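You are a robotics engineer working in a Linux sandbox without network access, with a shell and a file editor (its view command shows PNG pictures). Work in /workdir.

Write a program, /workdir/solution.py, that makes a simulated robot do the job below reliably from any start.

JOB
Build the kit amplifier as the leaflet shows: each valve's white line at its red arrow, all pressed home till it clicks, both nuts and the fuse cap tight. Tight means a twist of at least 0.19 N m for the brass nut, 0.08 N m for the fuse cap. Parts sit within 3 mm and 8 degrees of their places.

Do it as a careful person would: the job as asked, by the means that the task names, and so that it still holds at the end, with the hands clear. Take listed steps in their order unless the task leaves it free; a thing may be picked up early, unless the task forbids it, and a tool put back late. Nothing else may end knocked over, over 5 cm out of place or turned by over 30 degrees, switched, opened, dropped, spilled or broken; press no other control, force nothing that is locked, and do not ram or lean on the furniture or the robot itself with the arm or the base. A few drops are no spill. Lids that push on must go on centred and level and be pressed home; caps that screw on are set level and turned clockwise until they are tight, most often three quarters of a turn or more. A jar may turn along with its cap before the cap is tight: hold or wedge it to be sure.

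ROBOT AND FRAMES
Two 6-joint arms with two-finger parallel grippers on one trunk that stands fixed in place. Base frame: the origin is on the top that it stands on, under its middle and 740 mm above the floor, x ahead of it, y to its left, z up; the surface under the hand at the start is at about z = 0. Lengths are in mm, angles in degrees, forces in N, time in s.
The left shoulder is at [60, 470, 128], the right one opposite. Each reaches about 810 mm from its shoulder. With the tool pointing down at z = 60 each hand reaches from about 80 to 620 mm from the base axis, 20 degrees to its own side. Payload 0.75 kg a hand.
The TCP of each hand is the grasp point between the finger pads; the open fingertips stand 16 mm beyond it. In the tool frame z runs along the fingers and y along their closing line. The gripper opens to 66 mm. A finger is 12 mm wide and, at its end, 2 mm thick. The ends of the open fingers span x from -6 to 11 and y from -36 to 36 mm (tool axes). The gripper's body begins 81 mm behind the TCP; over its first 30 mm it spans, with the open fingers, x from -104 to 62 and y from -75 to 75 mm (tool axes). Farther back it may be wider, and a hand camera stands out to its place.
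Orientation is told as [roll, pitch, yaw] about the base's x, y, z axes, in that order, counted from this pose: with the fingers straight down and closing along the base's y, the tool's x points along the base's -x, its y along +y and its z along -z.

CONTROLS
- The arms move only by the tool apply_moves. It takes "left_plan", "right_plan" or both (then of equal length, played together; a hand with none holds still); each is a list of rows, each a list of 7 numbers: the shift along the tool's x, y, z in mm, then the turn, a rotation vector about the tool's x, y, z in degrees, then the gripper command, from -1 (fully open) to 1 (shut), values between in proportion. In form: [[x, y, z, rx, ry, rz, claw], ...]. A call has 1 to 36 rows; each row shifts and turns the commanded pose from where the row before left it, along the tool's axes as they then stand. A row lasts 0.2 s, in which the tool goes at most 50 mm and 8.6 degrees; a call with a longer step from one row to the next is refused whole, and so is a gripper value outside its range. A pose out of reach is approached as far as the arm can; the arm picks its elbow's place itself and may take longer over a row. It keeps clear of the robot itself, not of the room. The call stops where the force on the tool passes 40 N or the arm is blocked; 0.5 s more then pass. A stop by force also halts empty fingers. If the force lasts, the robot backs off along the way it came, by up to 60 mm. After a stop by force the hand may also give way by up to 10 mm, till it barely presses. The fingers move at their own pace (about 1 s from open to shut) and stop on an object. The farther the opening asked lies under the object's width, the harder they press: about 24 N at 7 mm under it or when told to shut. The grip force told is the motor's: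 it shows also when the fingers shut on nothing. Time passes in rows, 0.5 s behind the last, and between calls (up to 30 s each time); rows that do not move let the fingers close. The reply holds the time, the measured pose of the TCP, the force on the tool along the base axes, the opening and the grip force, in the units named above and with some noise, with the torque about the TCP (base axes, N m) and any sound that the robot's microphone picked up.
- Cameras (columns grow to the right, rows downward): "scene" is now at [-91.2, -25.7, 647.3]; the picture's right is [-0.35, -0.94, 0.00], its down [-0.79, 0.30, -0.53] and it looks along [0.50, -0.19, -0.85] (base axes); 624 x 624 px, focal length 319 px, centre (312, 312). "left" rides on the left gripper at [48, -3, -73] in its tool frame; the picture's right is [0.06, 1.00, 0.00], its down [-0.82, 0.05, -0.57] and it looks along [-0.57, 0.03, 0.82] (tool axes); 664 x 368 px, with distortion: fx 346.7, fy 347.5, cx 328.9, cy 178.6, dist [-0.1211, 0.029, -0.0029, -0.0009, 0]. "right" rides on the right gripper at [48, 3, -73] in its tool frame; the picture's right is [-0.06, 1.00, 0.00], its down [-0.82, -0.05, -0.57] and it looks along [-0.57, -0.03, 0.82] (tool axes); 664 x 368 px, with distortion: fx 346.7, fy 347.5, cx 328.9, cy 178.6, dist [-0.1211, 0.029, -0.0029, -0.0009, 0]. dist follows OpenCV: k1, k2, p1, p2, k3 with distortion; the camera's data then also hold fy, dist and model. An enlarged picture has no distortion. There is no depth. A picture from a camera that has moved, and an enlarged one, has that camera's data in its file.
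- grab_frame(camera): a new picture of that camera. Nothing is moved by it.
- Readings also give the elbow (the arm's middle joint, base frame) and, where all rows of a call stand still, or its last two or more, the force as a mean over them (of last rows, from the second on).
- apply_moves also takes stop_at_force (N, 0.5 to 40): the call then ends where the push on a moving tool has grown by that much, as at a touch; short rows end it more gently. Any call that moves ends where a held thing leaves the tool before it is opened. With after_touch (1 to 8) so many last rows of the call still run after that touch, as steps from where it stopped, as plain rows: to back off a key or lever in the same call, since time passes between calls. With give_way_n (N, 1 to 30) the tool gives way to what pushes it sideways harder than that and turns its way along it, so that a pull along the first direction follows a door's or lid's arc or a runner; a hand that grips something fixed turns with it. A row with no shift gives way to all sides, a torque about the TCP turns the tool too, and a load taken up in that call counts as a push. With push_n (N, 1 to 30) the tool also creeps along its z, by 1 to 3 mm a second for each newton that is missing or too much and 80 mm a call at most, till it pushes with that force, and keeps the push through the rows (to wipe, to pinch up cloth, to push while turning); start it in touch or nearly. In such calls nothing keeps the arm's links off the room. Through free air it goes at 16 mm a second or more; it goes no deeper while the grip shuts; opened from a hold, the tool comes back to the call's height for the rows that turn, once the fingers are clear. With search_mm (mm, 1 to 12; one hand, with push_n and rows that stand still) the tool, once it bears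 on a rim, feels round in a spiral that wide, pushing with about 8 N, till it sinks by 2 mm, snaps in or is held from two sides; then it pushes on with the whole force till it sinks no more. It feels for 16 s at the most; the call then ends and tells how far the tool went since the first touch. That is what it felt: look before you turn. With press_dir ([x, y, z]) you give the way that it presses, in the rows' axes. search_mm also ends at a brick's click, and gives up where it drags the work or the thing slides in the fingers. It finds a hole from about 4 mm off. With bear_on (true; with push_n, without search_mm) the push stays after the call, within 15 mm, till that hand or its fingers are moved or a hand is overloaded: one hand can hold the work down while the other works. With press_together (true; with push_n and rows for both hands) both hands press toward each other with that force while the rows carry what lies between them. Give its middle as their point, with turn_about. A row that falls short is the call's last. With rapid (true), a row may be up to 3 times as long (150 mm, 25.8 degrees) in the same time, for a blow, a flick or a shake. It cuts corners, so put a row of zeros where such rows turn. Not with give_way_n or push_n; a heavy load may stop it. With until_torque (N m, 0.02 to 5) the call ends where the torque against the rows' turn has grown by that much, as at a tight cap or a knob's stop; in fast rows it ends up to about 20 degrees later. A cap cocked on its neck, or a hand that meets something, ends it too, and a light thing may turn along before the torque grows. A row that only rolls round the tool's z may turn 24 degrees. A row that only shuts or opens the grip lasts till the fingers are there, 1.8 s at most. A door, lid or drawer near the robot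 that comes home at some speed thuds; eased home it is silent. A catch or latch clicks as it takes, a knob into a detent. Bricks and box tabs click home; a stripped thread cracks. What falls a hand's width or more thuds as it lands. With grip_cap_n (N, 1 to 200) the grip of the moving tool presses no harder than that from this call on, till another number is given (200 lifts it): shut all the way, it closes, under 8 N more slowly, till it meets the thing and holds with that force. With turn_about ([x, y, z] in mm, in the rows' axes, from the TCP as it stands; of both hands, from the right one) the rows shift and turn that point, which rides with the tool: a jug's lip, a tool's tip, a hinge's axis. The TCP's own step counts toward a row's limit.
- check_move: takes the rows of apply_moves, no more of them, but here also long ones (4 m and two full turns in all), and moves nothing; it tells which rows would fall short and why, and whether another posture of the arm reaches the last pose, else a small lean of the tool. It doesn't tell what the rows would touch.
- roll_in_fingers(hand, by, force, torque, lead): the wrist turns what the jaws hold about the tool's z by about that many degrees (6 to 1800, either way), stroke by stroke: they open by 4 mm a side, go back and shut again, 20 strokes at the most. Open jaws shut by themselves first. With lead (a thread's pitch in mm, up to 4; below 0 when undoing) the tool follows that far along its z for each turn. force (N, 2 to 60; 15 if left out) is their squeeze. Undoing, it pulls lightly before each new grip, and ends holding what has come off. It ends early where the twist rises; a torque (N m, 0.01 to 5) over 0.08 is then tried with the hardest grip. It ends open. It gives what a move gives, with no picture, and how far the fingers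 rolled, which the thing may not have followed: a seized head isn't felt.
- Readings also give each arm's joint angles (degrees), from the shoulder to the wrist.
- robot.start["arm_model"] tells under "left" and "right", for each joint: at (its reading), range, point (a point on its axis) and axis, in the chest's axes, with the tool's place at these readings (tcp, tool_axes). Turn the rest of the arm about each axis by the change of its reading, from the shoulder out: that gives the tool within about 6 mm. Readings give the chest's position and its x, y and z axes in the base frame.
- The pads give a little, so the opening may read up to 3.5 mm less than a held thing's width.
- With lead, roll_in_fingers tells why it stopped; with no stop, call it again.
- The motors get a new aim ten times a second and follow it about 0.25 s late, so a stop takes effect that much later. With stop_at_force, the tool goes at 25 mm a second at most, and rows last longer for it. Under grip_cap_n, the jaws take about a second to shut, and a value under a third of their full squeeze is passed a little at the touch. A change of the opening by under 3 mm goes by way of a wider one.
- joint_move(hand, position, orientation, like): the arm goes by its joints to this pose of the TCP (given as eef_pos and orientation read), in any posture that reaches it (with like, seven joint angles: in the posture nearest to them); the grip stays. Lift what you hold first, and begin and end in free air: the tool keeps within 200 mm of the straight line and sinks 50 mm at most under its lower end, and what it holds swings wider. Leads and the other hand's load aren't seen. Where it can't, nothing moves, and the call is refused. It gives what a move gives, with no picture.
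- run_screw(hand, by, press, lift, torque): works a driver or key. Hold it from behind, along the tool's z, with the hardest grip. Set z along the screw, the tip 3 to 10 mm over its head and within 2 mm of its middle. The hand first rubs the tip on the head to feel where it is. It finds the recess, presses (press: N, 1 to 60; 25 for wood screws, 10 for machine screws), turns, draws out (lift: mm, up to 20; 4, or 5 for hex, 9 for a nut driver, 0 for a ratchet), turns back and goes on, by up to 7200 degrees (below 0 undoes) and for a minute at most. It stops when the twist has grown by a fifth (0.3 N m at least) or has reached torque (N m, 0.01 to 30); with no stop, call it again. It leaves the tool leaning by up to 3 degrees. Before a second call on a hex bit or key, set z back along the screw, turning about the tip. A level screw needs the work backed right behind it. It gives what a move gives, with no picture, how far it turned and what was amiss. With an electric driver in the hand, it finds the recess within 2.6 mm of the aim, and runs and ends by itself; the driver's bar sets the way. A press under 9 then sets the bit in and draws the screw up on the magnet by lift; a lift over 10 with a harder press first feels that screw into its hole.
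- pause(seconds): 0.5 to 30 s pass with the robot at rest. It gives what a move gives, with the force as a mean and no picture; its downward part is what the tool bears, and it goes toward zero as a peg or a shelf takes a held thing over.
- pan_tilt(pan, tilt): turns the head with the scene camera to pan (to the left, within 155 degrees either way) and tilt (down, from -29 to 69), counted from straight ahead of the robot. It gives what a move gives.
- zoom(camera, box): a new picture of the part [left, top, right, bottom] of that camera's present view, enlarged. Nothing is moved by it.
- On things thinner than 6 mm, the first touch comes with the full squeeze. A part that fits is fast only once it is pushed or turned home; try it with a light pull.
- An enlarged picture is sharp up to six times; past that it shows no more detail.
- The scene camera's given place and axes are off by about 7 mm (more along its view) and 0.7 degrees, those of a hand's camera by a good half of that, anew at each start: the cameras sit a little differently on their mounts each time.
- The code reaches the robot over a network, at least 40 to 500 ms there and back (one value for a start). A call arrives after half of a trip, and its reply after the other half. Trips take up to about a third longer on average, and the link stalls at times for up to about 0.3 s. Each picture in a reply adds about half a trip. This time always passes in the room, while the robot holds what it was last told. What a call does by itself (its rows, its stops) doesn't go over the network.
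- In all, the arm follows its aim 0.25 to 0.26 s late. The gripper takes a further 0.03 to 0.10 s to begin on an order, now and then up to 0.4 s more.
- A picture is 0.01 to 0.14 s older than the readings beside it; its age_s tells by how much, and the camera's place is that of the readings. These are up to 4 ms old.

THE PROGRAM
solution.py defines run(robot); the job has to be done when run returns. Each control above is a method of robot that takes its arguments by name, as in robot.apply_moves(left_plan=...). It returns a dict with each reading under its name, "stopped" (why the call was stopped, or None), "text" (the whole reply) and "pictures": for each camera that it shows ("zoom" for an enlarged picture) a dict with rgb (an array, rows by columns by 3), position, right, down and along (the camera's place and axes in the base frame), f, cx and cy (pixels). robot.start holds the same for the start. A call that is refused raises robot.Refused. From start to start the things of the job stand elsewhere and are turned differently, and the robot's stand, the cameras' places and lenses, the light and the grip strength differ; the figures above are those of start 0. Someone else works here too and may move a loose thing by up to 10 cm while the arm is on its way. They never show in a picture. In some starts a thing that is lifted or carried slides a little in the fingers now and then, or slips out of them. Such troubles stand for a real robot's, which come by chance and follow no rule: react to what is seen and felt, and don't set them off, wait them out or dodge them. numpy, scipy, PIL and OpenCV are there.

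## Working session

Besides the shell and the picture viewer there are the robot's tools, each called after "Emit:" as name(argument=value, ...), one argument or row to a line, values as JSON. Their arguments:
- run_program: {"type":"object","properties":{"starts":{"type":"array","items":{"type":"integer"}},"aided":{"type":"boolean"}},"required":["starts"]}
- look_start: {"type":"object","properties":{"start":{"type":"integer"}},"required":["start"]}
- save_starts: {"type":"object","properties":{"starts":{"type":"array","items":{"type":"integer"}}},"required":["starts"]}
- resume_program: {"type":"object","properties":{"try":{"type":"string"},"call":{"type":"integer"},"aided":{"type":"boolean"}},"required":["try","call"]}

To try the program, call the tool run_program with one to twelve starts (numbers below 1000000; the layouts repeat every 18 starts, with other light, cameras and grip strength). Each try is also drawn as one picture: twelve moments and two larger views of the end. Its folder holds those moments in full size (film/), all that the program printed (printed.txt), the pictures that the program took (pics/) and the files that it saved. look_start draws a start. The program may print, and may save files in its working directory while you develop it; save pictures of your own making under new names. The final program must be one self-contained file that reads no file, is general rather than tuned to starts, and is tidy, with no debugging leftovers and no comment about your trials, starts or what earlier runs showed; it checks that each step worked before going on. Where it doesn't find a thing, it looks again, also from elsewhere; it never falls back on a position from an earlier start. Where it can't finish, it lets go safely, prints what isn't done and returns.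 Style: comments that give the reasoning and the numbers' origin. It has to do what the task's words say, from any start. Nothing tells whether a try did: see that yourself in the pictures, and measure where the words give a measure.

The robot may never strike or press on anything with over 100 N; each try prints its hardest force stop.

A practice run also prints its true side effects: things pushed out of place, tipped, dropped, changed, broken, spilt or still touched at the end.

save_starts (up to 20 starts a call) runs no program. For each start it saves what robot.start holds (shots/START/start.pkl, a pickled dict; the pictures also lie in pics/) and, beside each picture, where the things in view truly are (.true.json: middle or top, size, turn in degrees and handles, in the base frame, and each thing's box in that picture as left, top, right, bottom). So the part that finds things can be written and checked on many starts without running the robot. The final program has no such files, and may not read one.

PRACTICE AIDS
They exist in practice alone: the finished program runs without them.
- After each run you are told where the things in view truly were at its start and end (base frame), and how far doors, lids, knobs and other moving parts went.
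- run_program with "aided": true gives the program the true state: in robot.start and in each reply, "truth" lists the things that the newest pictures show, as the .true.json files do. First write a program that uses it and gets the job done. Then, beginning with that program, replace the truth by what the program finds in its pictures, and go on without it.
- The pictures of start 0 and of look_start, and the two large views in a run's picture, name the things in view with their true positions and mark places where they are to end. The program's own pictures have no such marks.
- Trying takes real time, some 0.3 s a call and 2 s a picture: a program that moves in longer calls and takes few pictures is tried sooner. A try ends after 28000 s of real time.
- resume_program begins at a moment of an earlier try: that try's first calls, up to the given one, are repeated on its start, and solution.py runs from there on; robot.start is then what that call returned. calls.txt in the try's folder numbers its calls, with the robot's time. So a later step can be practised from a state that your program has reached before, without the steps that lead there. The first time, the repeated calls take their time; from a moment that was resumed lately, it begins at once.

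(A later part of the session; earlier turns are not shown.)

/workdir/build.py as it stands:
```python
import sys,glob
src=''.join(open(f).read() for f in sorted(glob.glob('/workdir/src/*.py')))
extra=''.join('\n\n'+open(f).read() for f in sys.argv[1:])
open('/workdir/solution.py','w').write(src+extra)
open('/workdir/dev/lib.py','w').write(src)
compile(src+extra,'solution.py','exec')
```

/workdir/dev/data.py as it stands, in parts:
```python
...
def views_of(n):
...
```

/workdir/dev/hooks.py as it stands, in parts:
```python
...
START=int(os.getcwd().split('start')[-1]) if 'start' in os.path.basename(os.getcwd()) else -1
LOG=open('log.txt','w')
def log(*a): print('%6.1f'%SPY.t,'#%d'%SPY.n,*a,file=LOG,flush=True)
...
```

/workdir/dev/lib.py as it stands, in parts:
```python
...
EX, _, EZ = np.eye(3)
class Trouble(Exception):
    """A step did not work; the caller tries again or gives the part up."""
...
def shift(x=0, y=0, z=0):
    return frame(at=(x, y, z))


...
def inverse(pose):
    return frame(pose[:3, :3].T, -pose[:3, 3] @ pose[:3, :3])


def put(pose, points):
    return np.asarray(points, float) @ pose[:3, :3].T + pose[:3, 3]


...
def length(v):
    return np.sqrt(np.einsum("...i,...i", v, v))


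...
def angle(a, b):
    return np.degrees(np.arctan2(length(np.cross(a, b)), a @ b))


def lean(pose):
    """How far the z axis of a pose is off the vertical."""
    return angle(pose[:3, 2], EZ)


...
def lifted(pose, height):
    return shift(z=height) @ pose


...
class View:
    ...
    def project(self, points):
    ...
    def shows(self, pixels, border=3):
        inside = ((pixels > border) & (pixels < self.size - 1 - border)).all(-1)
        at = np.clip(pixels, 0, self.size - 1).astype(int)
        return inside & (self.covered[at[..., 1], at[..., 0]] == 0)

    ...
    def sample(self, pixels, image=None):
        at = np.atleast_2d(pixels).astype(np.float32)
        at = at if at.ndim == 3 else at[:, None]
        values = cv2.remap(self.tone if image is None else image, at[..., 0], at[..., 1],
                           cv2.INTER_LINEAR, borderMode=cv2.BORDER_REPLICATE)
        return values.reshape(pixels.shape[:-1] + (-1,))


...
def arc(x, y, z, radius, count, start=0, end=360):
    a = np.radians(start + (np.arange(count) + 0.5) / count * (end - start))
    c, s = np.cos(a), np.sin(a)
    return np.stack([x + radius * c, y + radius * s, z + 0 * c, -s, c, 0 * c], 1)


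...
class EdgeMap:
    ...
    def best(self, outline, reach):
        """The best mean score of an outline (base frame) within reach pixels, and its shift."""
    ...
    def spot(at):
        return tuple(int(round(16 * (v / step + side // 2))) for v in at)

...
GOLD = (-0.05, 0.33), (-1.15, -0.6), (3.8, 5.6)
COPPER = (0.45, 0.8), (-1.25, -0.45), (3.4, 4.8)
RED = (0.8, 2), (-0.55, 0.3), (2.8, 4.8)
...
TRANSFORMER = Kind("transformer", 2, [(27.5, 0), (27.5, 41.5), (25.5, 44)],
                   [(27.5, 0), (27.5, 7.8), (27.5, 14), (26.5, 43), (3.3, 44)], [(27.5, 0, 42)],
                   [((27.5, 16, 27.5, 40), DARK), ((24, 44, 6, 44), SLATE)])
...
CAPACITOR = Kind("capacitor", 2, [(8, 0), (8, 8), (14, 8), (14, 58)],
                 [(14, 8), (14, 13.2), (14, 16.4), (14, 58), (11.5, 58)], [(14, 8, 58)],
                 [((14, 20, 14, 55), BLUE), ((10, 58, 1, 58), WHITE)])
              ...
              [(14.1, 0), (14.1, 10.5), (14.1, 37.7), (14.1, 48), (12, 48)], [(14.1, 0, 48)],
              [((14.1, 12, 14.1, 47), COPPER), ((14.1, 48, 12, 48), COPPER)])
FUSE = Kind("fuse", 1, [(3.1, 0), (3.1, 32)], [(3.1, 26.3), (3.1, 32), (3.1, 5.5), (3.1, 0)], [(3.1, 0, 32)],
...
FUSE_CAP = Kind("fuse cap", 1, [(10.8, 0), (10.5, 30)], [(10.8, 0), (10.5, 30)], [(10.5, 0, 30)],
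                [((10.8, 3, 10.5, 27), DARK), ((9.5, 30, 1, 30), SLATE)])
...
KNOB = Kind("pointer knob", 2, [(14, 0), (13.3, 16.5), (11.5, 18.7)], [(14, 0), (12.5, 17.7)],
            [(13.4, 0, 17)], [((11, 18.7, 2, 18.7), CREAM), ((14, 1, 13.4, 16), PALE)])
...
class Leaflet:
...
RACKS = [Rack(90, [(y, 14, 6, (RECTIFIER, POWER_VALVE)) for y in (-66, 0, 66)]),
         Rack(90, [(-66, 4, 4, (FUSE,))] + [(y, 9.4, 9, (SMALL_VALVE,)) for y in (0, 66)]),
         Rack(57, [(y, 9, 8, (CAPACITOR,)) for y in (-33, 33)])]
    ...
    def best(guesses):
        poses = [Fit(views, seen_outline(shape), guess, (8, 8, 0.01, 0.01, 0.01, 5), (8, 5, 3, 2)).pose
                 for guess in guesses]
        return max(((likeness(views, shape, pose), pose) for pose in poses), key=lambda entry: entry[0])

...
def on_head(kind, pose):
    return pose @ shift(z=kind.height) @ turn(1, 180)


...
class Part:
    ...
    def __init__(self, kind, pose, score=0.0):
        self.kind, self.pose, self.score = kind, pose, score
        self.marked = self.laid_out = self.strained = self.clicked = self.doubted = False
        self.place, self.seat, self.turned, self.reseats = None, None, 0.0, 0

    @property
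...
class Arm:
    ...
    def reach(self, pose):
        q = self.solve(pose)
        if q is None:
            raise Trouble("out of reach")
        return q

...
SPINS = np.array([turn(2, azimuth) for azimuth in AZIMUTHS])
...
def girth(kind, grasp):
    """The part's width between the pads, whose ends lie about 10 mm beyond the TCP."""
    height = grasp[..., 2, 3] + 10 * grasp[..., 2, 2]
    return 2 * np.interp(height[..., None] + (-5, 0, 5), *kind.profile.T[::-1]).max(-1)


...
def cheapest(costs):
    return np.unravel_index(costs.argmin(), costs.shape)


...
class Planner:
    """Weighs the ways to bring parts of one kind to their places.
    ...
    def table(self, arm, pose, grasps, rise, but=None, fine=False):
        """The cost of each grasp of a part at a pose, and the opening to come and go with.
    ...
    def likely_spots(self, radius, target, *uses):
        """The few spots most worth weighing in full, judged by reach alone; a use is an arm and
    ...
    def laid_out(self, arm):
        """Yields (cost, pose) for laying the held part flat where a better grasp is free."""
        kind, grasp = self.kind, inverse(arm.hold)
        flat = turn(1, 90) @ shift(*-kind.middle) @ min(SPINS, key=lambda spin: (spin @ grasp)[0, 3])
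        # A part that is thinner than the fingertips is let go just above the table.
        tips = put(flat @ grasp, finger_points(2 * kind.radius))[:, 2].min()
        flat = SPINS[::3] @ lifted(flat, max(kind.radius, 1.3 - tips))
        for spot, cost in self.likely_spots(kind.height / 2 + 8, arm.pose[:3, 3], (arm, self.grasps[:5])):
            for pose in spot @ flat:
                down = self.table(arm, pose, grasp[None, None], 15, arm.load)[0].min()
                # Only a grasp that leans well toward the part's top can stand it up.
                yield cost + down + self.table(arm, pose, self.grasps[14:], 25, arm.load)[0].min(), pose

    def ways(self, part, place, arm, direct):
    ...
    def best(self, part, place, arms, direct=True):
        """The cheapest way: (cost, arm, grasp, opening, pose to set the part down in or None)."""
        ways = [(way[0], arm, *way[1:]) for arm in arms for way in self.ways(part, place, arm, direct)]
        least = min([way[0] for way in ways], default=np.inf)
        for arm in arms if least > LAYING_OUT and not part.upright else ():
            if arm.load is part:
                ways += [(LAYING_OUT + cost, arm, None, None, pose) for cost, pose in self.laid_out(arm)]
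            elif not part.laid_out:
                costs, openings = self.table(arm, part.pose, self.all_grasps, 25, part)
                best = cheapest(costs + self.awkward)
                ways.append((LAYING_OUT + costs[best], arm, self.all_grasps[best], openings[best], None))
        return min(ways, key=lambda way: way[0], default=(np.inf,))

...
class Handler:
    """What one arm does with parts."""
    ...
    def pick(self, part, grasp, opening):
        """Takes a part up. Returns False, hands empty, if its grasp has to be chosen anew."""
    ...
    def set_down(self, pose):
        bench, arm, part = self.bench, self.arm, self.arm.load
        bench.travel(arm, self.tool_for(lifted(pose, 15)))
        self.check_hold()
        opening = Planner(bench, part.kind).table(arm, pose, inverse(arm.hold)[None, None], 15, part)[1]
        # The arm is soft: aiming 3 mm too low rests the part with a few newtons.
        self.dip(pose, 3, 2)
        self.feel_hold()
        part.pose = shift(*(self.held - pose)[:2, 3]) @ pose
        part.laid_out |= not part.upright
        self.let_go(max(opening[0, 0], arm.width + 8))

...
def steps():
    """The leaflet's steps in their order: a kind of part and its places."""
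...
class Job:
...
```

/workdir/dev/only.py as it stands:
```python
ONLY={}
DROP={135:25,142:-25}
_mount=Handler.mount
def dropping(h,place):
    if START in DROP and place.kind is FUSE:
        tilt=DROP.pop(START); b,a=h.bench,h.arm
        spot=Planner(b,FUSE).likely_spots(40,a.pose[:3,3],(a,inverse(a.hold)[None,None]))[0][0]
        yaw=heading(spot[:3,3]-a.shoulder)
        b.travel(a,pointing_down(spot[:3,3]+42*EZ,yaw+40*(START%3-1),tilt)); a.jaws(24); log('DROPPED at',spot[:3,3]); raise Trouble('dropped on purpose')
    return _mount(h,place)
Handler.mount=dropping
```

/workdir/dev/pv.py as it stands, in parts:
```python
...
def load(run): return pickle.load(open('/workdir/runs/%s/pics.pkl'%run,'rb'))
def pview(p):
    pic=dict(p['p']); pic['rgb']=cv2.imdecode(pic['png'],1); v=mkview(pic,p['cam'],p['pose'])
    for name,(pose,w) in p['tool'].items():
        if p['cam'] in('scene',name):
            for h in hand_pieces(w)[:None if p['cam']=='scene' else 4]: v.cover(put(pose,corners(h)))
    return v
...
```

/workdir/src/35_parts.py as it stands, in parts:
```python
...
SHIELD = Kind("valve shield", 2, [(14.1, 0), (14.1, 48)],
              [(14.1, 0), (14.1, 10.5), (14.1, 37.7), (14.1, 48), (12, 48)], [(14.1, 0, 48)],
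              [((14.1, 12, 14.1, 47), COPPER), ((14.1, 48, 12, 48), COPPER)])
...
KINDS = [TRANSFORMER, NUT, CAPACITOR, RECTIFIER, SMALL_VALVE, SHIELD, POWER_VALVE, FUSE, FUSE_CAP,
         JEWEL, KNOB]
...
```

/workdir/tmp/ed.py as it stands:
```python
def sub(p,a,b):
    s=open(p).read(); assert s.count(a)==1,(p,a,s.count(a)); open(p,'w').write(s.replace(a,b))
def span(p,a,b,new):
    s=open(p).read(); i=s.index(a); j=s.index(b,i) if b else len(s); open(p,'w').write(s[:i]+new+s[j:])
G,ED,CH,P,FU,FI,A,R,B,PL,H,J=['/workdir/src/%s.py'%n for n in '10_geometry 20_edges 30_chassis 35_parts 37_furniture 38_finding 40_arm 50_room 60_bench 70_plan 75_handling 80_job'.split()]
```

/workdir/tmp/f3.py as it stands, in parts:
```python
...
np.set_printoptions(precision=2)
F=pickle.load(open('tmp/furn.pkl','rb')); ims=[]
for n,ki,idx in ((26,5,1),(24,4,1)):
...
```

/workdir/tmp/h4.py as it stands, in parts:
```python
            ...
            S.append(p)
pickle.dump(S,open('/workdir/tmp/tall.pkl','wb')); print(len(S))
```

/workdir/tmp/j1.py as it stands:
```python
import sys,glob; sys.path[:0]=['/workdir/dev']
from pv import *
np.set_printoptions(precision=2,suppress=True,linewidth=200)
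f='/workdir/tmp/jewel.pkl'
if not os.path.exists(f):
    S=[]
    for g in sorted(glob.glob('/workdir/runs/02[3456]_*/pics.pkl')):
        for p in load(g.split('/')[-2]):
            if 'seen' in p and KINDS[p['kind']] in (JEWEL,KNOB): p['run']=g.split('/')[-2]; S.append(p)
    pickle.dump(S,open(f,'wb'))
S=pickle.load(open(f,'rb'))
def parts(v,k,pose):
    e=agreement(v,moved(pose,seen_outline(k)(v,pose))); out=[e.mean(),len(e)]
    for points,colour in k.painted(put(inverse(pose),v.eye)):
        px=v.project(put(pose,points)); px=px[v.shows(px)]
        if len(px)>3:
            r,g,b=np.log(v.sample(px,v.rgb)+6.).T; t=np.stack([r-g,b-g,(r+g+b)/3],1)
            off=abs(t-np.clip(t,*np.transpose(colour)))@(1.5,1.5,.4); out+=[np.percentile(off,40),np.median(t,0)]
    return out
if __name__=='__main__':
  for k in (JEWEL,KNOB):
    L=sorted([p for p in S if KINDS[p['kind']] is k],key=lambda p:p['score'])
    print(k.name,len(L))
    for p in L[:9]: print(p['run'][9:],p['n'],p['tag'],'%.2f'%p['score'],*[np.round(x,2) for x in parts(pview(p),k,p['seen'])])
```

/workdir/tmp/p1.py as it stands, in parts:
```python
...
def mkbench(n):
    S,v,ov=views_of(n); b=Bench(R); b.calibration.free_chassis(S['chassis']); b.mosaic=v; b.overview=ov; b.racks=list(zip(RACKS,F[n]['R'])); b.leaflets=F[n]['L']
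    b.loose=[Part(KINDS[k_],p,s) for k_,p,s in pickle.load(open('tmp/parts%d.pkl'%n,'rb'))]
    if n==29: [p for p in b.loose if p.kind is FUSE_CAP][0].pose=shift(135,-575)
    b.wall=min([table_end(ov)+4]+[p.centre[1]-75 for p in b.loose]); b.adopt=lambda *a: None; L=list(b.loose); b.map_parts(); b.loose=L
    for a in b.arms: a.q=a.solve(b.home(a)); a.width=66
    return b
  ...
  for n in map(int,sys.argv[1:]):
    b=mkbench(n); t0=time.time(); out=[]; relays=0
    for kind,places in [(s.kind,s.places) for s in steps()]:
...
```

View /workdir/tmp/v.png

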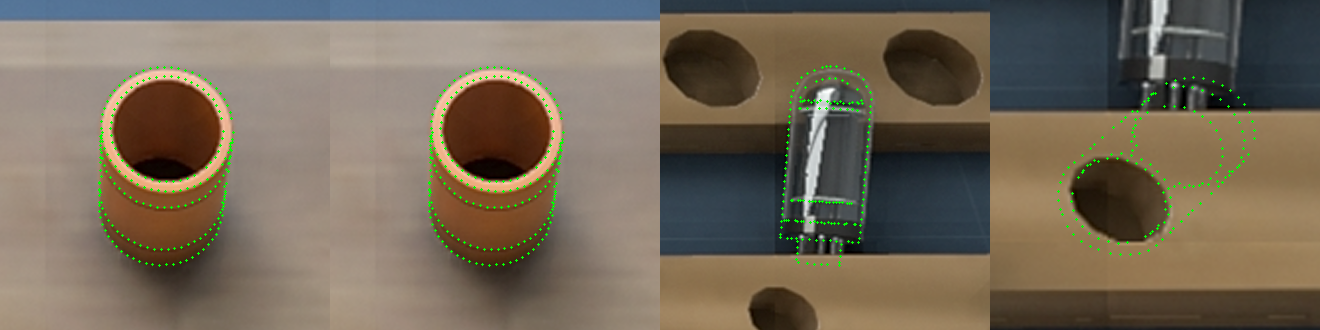

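```bash
cd /workdir && cat > tmp/f4.py <<'E'
import sys; sys.path[:0]=['dev','tmp']
from pv import *
np.set_printoptions(precision=2)
def tints(v,pose,pts):
    px=v.project(put(pose,pts)); px=px[v.shows(px)]
    if len(px)<4: return np.full(3,np.nan)
    r,g,b=np.log(v.sample(px,v.rgb)+6.).T; return np.median(np.stack([r-g,b-g,(r+g+b)/3],1),0)
mouth=np.vstack([arc(0,0,48,r,24)[:,:3] for r in (7,8.5,10)]); rim=arc(0,0,48,13,24)[:,:3]
R={}
for n in range(18,36):
    S,v,ov=views_of(n)
    for k,p,s in pickle.load(open('tmp/parts_bak/parts%d.pkl'%n,'rb')):
        if k==5: R.setdefault('scene',[]).append(np.r_[tints(v,p,mouth),tints(v,p,rim)])
    F=pickle.load(open('tmp/furn.pkl','rb'))
    for rack,pose in zip(RACKS,F[n]['R']):
        for y,r,z,kinds in rack.holes:
            if r>12: R.setdefault('hole',[]).append(np.r_[tints(v,pose@shift(0,y,16-48),mouth),tints(v,pose@shift(0,y,16-48),rim*(1.2,1.2,1))])
for p in pickle.load(open('tmp/tall.pkl','rb')):
    if KINDS[p['kind']] is SHIELD and p['score']>0.3 and lean(p['seen'])<15:
        v=pview(p); R.setdefault(p['tag'],[]).append(np.r_[tints(v,p['seen'],mouth),tints(v,p['seen'],rim)])
for k,a in R.items():
    print(k,len(a)); print(np.nanpercentile(a,[0,5,50,95,100],axis=0))
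E
python3 tmp/f4.py; grep -n "def painted" -B1 -A10 src/35_parts.py | grep facing
```

```text
scene 36
[[ 0.72 -1.3   2.8   0.26 -0.94  3.89]
 [ 0.74 -1.21  2.97  0.31 -0.84  4.21]
 [ 0.83 -1.08  3.19  0.51 -0.62  4.61]
 [ 0.98 -0.86  3.48  0.59 -0.22  4.91]
 [ 1.   -0.69  3.54  0.62 -0.18  5.18]]
hole 54
[[ 0.   -0.54  2.89  0.   -0.46  3.48]
 [ 0.05 -0.53  3.13  0.09 -0.42  3.55]
 [ 0.25 -0.42  3.48  0.19 -0.33  4.46]
 [ 0.53 -0.08  3.77  0.3  -0.18  4.68]
 [ 0.87  0.04  3.88  0.52 -0.02  4.81]]
locate 63
[[ 0.46 -1.31  2.86  0.34 -0.92  4.03]
 [ 0.66 -1.27  3.02  0.46 -0.87  4.2 ]
 [ 0.84 -0.94  3.33  0.55 -0.69  4.45]
 [ 0.96 -0.31  3.67  0.6  -0.5   4.72]
 [ 1.01 -0.11  3.73  0.62 -0.44  4.93]]
check_hold 66
[[ 0.32 -0.98  3.03  0.05 -0.94  3.82]
 [ 0.43 -0.87  3.11  0.22 -0.88  4.18]
 [ 0.65 -0.51  3.47  0.52 -0.69  4.46]
 [ 0.83 -0.19  4.18  0.62 -0.11  5.12]
 [ 1.   -0.09  4.44  0.63 -0.02  5.38]]
confirm 58
[[-0.19 -0.13  3.97  0.33 -0.98  4.17]
 [-0.07 -0.12  4.06  0.38 -0.92  4.39]
 [ 0.03 -0.03  4.24  0.53 -0.75  4.65]
 [ 0.11  0.04  4.47  0.61 -0.5   4.88]
 [ 0.14  0.1   4.57  0.63 -0.3   5.1 ]]
79-            facing = (unit(normals) * unit(eye - points)).sum(1) > (0.45 if colour is COPPER else 0.2)
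80-            yield unhidden(points[facing], eye, self.opaque), colour
```

```bash
cd /workdir/tmp && cat > e41.py <<'E'
from ed import *
sub(P,"COPPER = (0.45, 0.8), (-1.25, -0.45), (3.4, 4.8)","COPPER = (0.45, 1.05), (-1.3, -0.45), (2.8, 4.8)")
sub(P,"[((14.1, 12, 14.1, 47), COPPER), ((14.1, 48, 12, 48), COPPER)])","[((14.1, 12, 14.1, 47), COPPER), ((14.1, 48, 12, 48), COPPER), ((11, 48, 6, 48), COPPER)])")
E
python3 e41.py; cd ..; python3 build.py dev/hooks.py dev/only.py; python3 tmp/j1.py | cut -c1-200; (python3 tmp/f2.py 26 27 28 31 > tmp/o0.txt & python3 tmp/f2.py 32 34 35 > tmp/o1.txt; wait); cat tmp/o0.txt tmp/o1.txt | cut -c1-330; cp tmp/parts_bak/* tmp/
```

```text
lamp lens 85
161 1136 check_hold 0.19 0.58 43 0.05 [ 0.95 -0.09  3.11] 0.55 [ 0.38 -0.04  4.02]
144 1744 check_hold 0.19 0.53 40 0.03 [1.21 0.07 2.98] 0.82 [0.17 0.11 4.34]
144 1350 check_hold 0.26 0.62 40 0.0 [1.   0.1  3.72] 0.59 [0.32 0.12 4.28]
144 1691 locate 0.32 0.33 75 0.0 [1.4  0.04 4.31] 0.0 [1.48 0.05 4.27]
72 1223 check_hold 0.35 0.63 44 0.02 [1.2  0.   3.42] 0.28 [0.55 0.06 4.07]
127 879 check_hold 0.41 0.73 45 0.0 [1.31 0.05 3.58] 0.31 [0.49 0.11 4.28]
144 1617 check_hold 0.43 0.34 23 0.0 [1.32 0.04 3.71]
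84 1166 check_hold 0.44 0.62 40 0.0 [ 1.43 -0.05  3.63] 0.19 [0.62 0.05 4.52]
149 1204 check_hold 0.44 0.52 40 0.0 [1.62 0.03 3.15] 0.34 [0.48 0.07 4.13]
pointer knob 216
133 1126 check_hold 0.45 0.38 87 0.0 [ 0.01 -0.13  5.04] 0.0 [ 0.05 -0.15  4.91]
146 1468 check_hold 0.46 0.43 91 0.0 [ 0.01 -0.18  5.05] 0.0 [-0.02 -0.08  4.83]
152 1072 locate 0.48 0.68 118 0.16 [ 0.03 -0.12  4.43] 0.05 [ 0.12 -0.24  4.07]
144 1847 check_hold 0.48 0.45 95 0.0 [-0.06 -0.05  4.83] 0.0 [-0.07 -0.03  4.57]
152 1086 locate 0.50 0.67 118 0.15 [ 0.03 -0.12  4.48] 0.03 [ 0.12 -0.25  4.12]
161 1219 check_hold 0.51 0.59 98 0.08 [-0.05 -0.21  4.63] 0.0 [-0.06 -0.16  4.35]
72 1262 check_hold 0.51 0.5 97 0.0 [ 0.02 -0.11  4.91] 0.0 [ 0.   -0.07  4.67]
139 1181 check_hold 0.51 0.52 95 0.03 [-0.02 -0.12  4.74] 0.0 [-0.01 -0.12  4.94]
77 1187 check_hold 0.54 0.59 85 0.12 [-0.01 -0.2   4.5 ] 0.0 [ 0.06 -0.25  4.59]
26 18 30s small valve e[-0.3  0.5 -0.5] lean 0/0 0.58 | fuse e[-0.2  0.3 -0. ] lean 0/0 0.54 | capacitor e[ 0.3  0.4 -0.2] lean 89/90 0.65
27 18 9s brass nut e[-0.3  0.2 -0.5] lean 0/0 0.56
28 18 8s 
31 18 8s pointer knob e[ 1.9  1.3 -0.6] lean 0/0 0.91
32 18 9s 
34 18 11s 
35 18 10s power valve e[ 2.2 -0.6 -0.5] lean 0/0 0.66 | small valve e[-0.1  0.   0.5] lean 0/0 0.59 | fuse e[ 0.2 -0.7  0. ] lean 0/0 0.59
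```

```bash
cd /workdir && sed -e 's/^    b=mkbench(n); t0=time.time(); out=\[\]; relays=0/    b=mkbench(n); t0=time.time(); out=[]; relays=0\n    for k in FLAT_TOPPED:\n        p=[p for p in b.loose if p.kind is k][0]\n        if p.pose[2,3]<1 and p.upright: p.pose=on_head(k,p.pose)/' tmp/p1.py > tmp/p4.py && (python3 tmp/p4.py 27 28 18 > tmp/o0.txt 2>&1 & python3 tmp/p4.py 31 32 34 > tmp/o1.txt 2>&1; wait); cat tmp/o0.txt tmp/o1.txt | tr '|' '\n' | cut -c1-200
```

```text
27 67s relays 11 transformer 18: l^45/5 v45@157,265 l^46/5 v45@75,175 l^0/5 in 0 c0.6 
 brass nut 19: r^45/9 v45@20,-121 r^45/9 v45@75,-215 r^0/9 in 0 c0.0 
 capacitor 19: r^45/9 v45@79,-230 r^30/9 v60@45,-185 r^0/9 in 0 c0.0 
 fuse cap 18: r^45/8 v45@417,-537 r^30/8 v60@75,-215 r^0/8 in 0 c0.0 
 pointer knob 19: l^45/9 v45@413,209 l^45/8 v45@135,55 r^0/8 in 0 c0.1
28 72s relays 12 transformer 18: l^45/5 v45@465,303 l^48/5 v45@15,-185 r^0/5 in 0 c0.0 
 brass nut 19: l^45/9 v45@20,231 l^45/9!no clear way v45@45,-215 r^0/9 in 0 c0.0 
 capacitor 19: l^45/9 v45@465,236 l^45/9 v45@15,-185 r^0/9 in 0 c0.0 
 fuse cap 19: r^45/9 v45@0,-245 r^45/8 v45@45,-155 r^0/8 in 0 c0.0 
 pointer knob 19: l^45/9 v45@443,269 l^46/8 v45@45,-215 r^0/8 in 0 c0.1
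18 70s relays 12 transformer 19: r^45/5 v45@416,-24 l^31/5 v60@45,115 r^12/5 in 12 c0.7 
 brass nut 20: l^45/9 v45@231,55 r^46/9!no clear way v45@15,-215 r^0/9 in 0 c0.0 
 capacitor 19: l^45/9 v45@419,110 l^31/9 v60@135,55 r^0/9 in 0 c0.0 
 fuse cap 18: r^45/8 v45@267,-372 r^45/8 v45@315,-335 r^0/8 in 0 c0.0 
 pointer knob 19: l^45/9 v45@83,140 l^45/8 v45@105,55 r^0/8 in 0 c0.1
31 70s relays 9 transformer 18: l^45/5 v45@115,224 l^46/5 v45@75,115 r^12/5 in 12 c0.7 
 brass nut 19: l^45/9 v45@99,201 l^45/9 v45@135,85 r^12/9 in 12 c0.7 
 capacitor 19: r^45/9 v45@-10,-230 r^30/9 v60@45,-155 r^0/9 in 0 c0.0 
 fuse cap 19: r^45/8 STUCK2 
 pointer knob 19: l^45/9 v45@96,200 l^45/8 v45@135,115 l^12/8 in 12 c1.0
32 64s relays 11 transformer 19: r^45/5 v45@23,-245 r^46/5 v45@45,-155 r^0/5 in 0 c0.0 
 brass nut 19: l^45/9 v45@39,231 l^45/9 v45@405,235 l^12/9 in 12 c0.7 
 capacitor 18: l^45/9 v45@40,220 l^30/9 v60@75,85 r^12/9 in 12 c0.8 
 fuse cap 20: r^45/9 v45@60,-245 r^45/8 v45@45,-185 r^0/8 in 0 c0.0 
 pointer knob 19: l^45/9 v45@83,230 l^45/8 v45@135,55 r^0/8 in 0 c0.1
34 69s relays 9 transformer 18: l^45/5 v45@94,224 l^46/5 v45@405,265 l^12/5 in 12 c0.9 
 brass nut 20: l^45/9 v45@111,235 l^45/9 v45@375,265 l^12/9 in 12 c0.9 
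 capacitor 19: l^45/9 v45@134,175 l^45/9 v45@225,175 l^0/9 in 0 c0.1 
 fuse cap 18: r^45/8 STUCK2 
 pointer knob 19: l^45/9 v45@36,170 l^45/8 v45@15,-215 r^0/8 in 0 c0.1
```

```bash
cd /workdir && cat src/50_room.py && cat > tmp/p5.py <<'E'
from p1 import *
b=mkbench(31); k=FUSE_CAP; p=[p for p in b.loose if p.kind is k][0]; p.pose=on_head(k,p.pose); place=steps()[8].places[0]
pl=Planner(b,k); c,a,G,op,_=pl.best(p,place,b.arms); np.set_printoptions(precision=2); print(c,a.name,G,p.centre)
a.load,a.hold,a.width=p,inverse(G),girth(k,G); a.q=a.reach(lifted(p.pose@G,25)); pl=Planner(b,k)
for cost,pose in pl.laid_out(a): print(cost,pose[:3,3],pl.table(a,pose,G[None,None],15,p)[0].min(),end=' | ')
E
python3 tmp/p5.py 2>&1 | cut -c1-1500
```

```text
# ---------------------------------------------------------------------------------------------
# Keeping clear of things
# ---------------------------------------------------------------------------------------------

AMPLE = 20.0


def clearances(solids, poses, points):
    """For each pose, how near its points come to the table or a solid (AMPLE at the most)."""
    poses = np.asarray(poses)
    placed = points @ poses[:, :3, :3].transpose(0, 2, 1) + poses[:, None, :3, 3]
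    least = np.minimum(placed[..., 2].min(1), AMPLE)
    owner, placed = np.repeat(np.arange(len(poses)), len(points)), placed.reshape(-1, 3)
    low, high = placed.min(0) - AMPLE, placed.max(0) + AMPLE
    for solid in solids:
        if (solid.low < high).all() and (solid.high > low).all():
            near = np.flatnonzero(placed[:, 2] < solid.high[2] + AMPLE)
            for axis in range(2):
                along = placed[near, axis]
                near = near[(along > solid.low[axis] - AMPLE) & (along < solid.high[axis] + AMPLE)]
            np.minimum.at(least, owner[near], solid.gap(placed[near]))
    return least


def route(arm, goal, solids, points, wall):
    """Joint angles to pass on the way to a tool pose: up, across and down, as low as is clear.

    It keeps 12 mm from the solids, though near its ends it need be no clearer than they are.
    Long ways pass over the tallest loose part (108 mm), in case one has been moved unseen.
    """
    def overhead(pose, level):
        """Raises the lowest point to a level. The hand leans about that point: toward the
        shoulder when it is too far off, away from it when the arm would fold too tightly."""
        lowest = min(put(pose, points), key=lambda point: point[2])
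        stops, rise = [], level - lowest[2]
        axis = unit(np.cross(EZ, arm.shoulder - lowest))
        for step in np.diff(np.r_[0:rise:25, max(rise, 0)]):
            pose, lowest = lifted(pose, step), lowest + step * EZ
            for _ in range(20):
                q = arm.solve(pose)
                if q is not None and q[2] > 30 and arm.elbow_y(q) > wall + 7:
                    stops.append(q)
                    break
                sense = -1.5 if joints(arm.shoulder, pose)[2] > 80 else 1
                pose = shift(*lowest) @ twist(np.r_[0, 0, 0, sense * axis]) @ shift(*-lowest) @ pose
        return stops

    def shortfall(stops):
        path = [arm.q]
        for a, b in zip([arm.q] + stops, stops):
            count = int(abs(b - a) @ (0.6, 0.6, 0.5, 0.3, 0.3, 0.12)) + 1
            path += [a + (b - a) * (k + 1) / count for k in range(count)]
        poses = np.array([arm.pose_at(q) for q in path])
        gaps = np.minimum(clearances(solids, poses, points), arm.elbow_y(np.array(path)) - wall + 6)
        away = length(poses[:, None, :3, 3] - poses[[0, -1], :3, 3])
        return (np.minimum((gaps[[0, -1]] - 1 + 0.05 * away).min(1), 12) - gaps).max()

    def detours(a, b):
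        """Straight across; with the arm folded, which keeps it off the far things; or swerving."""
        yield []
        yield [q * (1, 0, 0, 0, 0, 1) + (0, -15, 95, 0, 95, 0) for q in (a, b)]
        for waist, roll in ((20, 0), (-20, 0), (0, 70), (0, -70), (40, 0), (-40, 0)):
            yield [np.clip((a + b) / 2 + (waist, 0, 0, 0, 0, roll), JOINT_LOW, JOINT_HIGH)]

    @functools.cache
    def ways(level):
        ups, downs = overhead(start, level), overhead(goal, level)[::-1] + [end]
        return [ups + middle + downs for middle in detours([arm.q, *ups][-1], downs[0])]

    start, end, options = arm.pose, arm.reach(goal), []
    near = length(goal[:3, 3] - start[:3, 3]) < 70
    for detour in range(8):
        for level in (0, 90, 125, 170, 215, 280)[0 if near else 2:]:
            stops = ways(level)[detour]
            options.append((shortfall(stops), stops))
            if options[-1][0] <= 0.8 * detour:
                return stops
    missing, stops = min(options, key=lambda option: option[0])
    if missing > 8:
        raise Trouble("no clear way")
    return stops
18.511186860920404 right [[ 0.66 -0.34  0.66 -8.97]
 [ 0.24  0.94  0.24 -3.26]
 [-0.71  0.    0.71  3.05]
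 [ 0.    0.    0.    1.  ]] [ 262.14 -394.3    15.  ]
inf [ 270.  -485.    10.8] inf | inf [ 272.01 -492.5    10.8 ] inf | inf [ 277.5  -497.99   10.8 ] inf | inf [ 285.  -500.    10.8] inf | inf [ 292.5  -497.99   10.8 ] inf | inf [ 297.99 -492.5    10.8 ] inf | inf [ 300.  -485.    10.8] inf | 5.110607178844379 [ 297.99 -477.5    10.8 ] 2.4038327501162717 | inf [ 292.5  -472.01   10.8 ] 1.876342465852992 | inf [ 285.  -470.    10.8] 2.1141492763778804 | inf [ 277.5  -472.01   10.8 ] 2.18511924828561 | inf [ 272.01 -477.5    10.8 ] inf | inf [ 270.  -545.    10.8] inf | inf [ 272.01 -552.5    10.8 ] inf | inf [ 277.5  -557.99   10.8 ] inf | inf [ 285.  -560.    10.8] inf | inf [ 292.5  -557.99   10.8 ] inf | inf [ 297.99 -552.5    10.8 ] inf | inf [ 300.  -545.    10.8] inf | inf [ 297.99 -537.5    10.8 ] 1.6114796332393975 | inf [ 292.5  -532.01   10.8 ] 1.5592060598264537 | inf [ 285.  -530.    10.8] 1.8886638701905196 | inf [ 277.5  -532.01   10.8 ] 3.826099730862118 | inf [ 272.01 -537.5    10.8 ] inf | inf [ 330.  -515.    10.8] inf | inf [ 332.01 -522.5    10.8 ] inf | inf [ 337.5  -527.99   10.8 ] inf | inf [ 345.  -530.    10.8] inf | inf [ 352.5  -527.99   10.8 ] inf | inf [ 357.99 -522.5    10.8 ] inf | inf [ 360.  -515.    10.8] inf | inf [ 357.99 -507.5    10.8 ] 1.6801516314344722 | inf [ 352.5  -502.01   10.8 ] 1.587099680060312 | inf [ 345.  -500.    10.8] 1.830582071687684 | inf [ 337.5  -502.01   10.8 ] 2.400171229011187 | inf [ 332.01 -507.5    10.8 ] 5.804167688395299 | 
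```

```bash
cd /workdir/tmp && cat > e42.py <<'E'
from ed import *
sub(PL,'''                yield cost + down + self.table(arm, pose, self.grasps[14:], 25, arm.load)[0].min(), pose
''','''                up = self.table(arm, pose, self.grasps[14:], 25, arm.load)[0].min()
                yield cost + down + min(up, 30), pose
''')
sub(PL,"elif not part.laid_out:","elif part.laid_out < 2:")
sub(H,"part.laid_out |= not part.upright","part.laid_out += not part.upright")
sub(FI,'''        self.marked = self.laid_out = self.strained = self.clicked = self.doubted = False
        self.place, self.seat, self.turned, self.reseats = None, None, 0.0, 0
''','''        self.marked = self.strained = self.clicked = self.doubted = False
        self.place, self.seat, self.turned = None, None, 0.0
        # How often it has been laid flat to get at it, and taken out again to sit straighter.
        self.laid_out = self.reseats = 0
''')
E
python3 e42.py; cd ..; python3 build.py dev/hooks.py dev/only.py; grep -n -B6 -A8 "no clear way" runs/026_start147/log.txt | cut -c1-200; ls runs/026_start147/state*; grep -c "no clear way" runs/02[3456]_*/log.txt | grep -v ":0"
```

```text
235-1194.5 #666    line False
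236-1194.5 #666 SET DOWN [ 129.7 -169.2   10.4]
237-1207.3 #669    look check_hold 0.55 moved(tool) [ 0.  -0.1  0.1] turn 0.5 w 19.8 true-mine [ 0.4 -1.4 -1.3] yaw 179 tilt 90 z [11.0, 35.0]
238-1207.3 #669    hold [-0.1 -0.1  0.   0.2  0.5 -0. ] true-mine [ 0.4 -1.4 -1.3] yaw 179 tilt 90 z [11.0, 35.0]
239-1212.2 #671      dip(2) 1.5 miss [ 0.6 -0.9]  F [-0.1, -3.7, 5.0] [0.13, 0.08, 0.04] w 19.8 
240-1215.3 #673 PICK small valve left at [ 105.3 -154.6   10.4] lean 90 tilt 45 open 39.0 score 0.52
241:1224.1 #674 TROUBLE no clear way ['route', 'travel', 'pick', 'deliver', 'advance']
242-1224.1 #674 RECOVER
243-1224.1 #674 SURVEY
244-1224.1 #676    chassis scene sup 0.81 hits 362 [-0.1  0.1  0.1  0.  -0.  -0. ]  () 
245-1224.1 #684    missing [] racks 3 leaflets 2 fallen ['small valve'] min score 0.52
246-1224.1 #684 PICK small valve left at [ 105.3 -154.6   10.4] lean 90 tilt 45 open 39.0 score 0.52
247:1224.1 #684 TROUBLE no clear way ['route', 'travel', 'pick', 'deliver', 'advance']
248-1224.1 #684 RECOVER
249-1224.1 #684 SURVEY
250-1224.1 #686    chassis scene sup 0.82 hits 364 [ 0.   0.1  0.1  0.  -0.  -0. ]  () 
251-1224.1 #694    missing [] racks 3 leaflets 2 fallen ['small valve'] min score 0.52
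252-1224.1 #694 PICK small valve right at [ 105.3 -154.6   10.4] lean 90 tilt 45 open 39.0 score 0.52
253-1260.9 #696    look locate 0.58 moved(tool) [-4.7  2.8  4.9] turn 0.4 w 38.6 true-mine [-5.5  0.3  0.6] yaw -178 tilt 90 z [-2.0, 23.0]
254-1279.0 #710    look check_hold 0.66 moved(tool) [-0.2 -0.1 -0.1] turn 0.4 w 19.9 true-mine [-4.4  2.  -0.3] yaw -177 tilt 90 z [20.0, 44.0]
255-1279.0 #710    hold [-0.1  0.1 -0.1  0.6 -0.2  0. ] true-mine [-4.4  2.  -0.3] yaw -177 tilt 90 z [20.0, 44.0]
runs/026_start147/state491.pkl
runs/026_start147/state674.pkl
runs/026_start147/state684.pkl
runs/023_start80/log.txt:1
runs/026_start147/log.txt:2
```

```bash
cd /workdir && cp dev/only.py dev/only_drop.py && cat > dev/only.py <<'E'
ONLY={155:[7,8],173:[7,8],143:[0],146:[0],162:[0],164:[2],171:[10],144:[9,10]}
FLIP={162:TRANSFORMER,164:CAPACITOR,171:KNOB}
_advance=Job.advance
def take(b,part,tilt,arms):
    for _ in range(4):
        pl=Planner(b,part.kind); rows=[i for i,g in enumerate(pl.all_grasps) if i>=pl.usual and abs(angle(g[0][:3,2],-EZ)-tilt)<1]; W=[]
        for a in arms:
            c,o=pl.table(a,part.pose,pl.all_grasps[rows],25,part); c=c+pl.awkward[rows]; k=cheapest(c); W.append((c[k],a,pl.all_grasps[rows][k],o[k]))
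        c,a,G,o=min(W,key=lambda w:w[0]); h=Handler(b,a)
        if h.pick(part,G,o): return h,pl.all_grasps
def flipping(job,step):
    if START in FLIP and step.kind is FLIP[START]:
        kind=FLIP.pop(START); b=job.bench
        part=min([p for p in b.loose if p.kind is kind and p.upright and p.pose[2,3]<1],key=lambda p:min(abs(length(p.centre-a.shoulder)-330) for a in b.arms))
        h,AG=take(b,part,45,b.arms); a=h.arm; pl=Planner(b,kind); G135=AG[[i for i,g in enumerate(AG) if abs(angle(g[0][:3,2],-EZ)-135)<1]]
        h.set_down(min(pl.laid_out(a),key=lambda w:w[0]+pl.table(a,w[1],G135,25,part)[0].min())[1])
        h,_=take(b,part,135,[a]); pl=Planner(b,kind); g=inverse(a.hold)[None,None]
        poses=[on_head(kind,s@spin) for s,_ in pl.likely_spots(kind.radius+10,a.pose[:3,3],(a,pl.grasps[:5])) for spin in SPINS]
        h.set_down(min(poses,key=lambda p:pl.table(a,p,g,15,part)[0].min()))
        log('FLIPPED'); b.loose.remove(part); raise Trouble('flipped on purpose')
    return _advance(job,step)
Job.advance=flipping
E
cat >> dev/hooks.py <<'E'
_adv=Job.advance
def noisy(job,step):
    try: return _adv(job,step)
    except (ArithmeticError,LookupError,TypeError,ValueError): traceback.print_exc(file=sys.stdout); traceback.print_exc(file=LOG); raise
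Job.advance=noisy
E
python3 build.py dev/hooks.py dev/only.py
```

```text
(no output)
```

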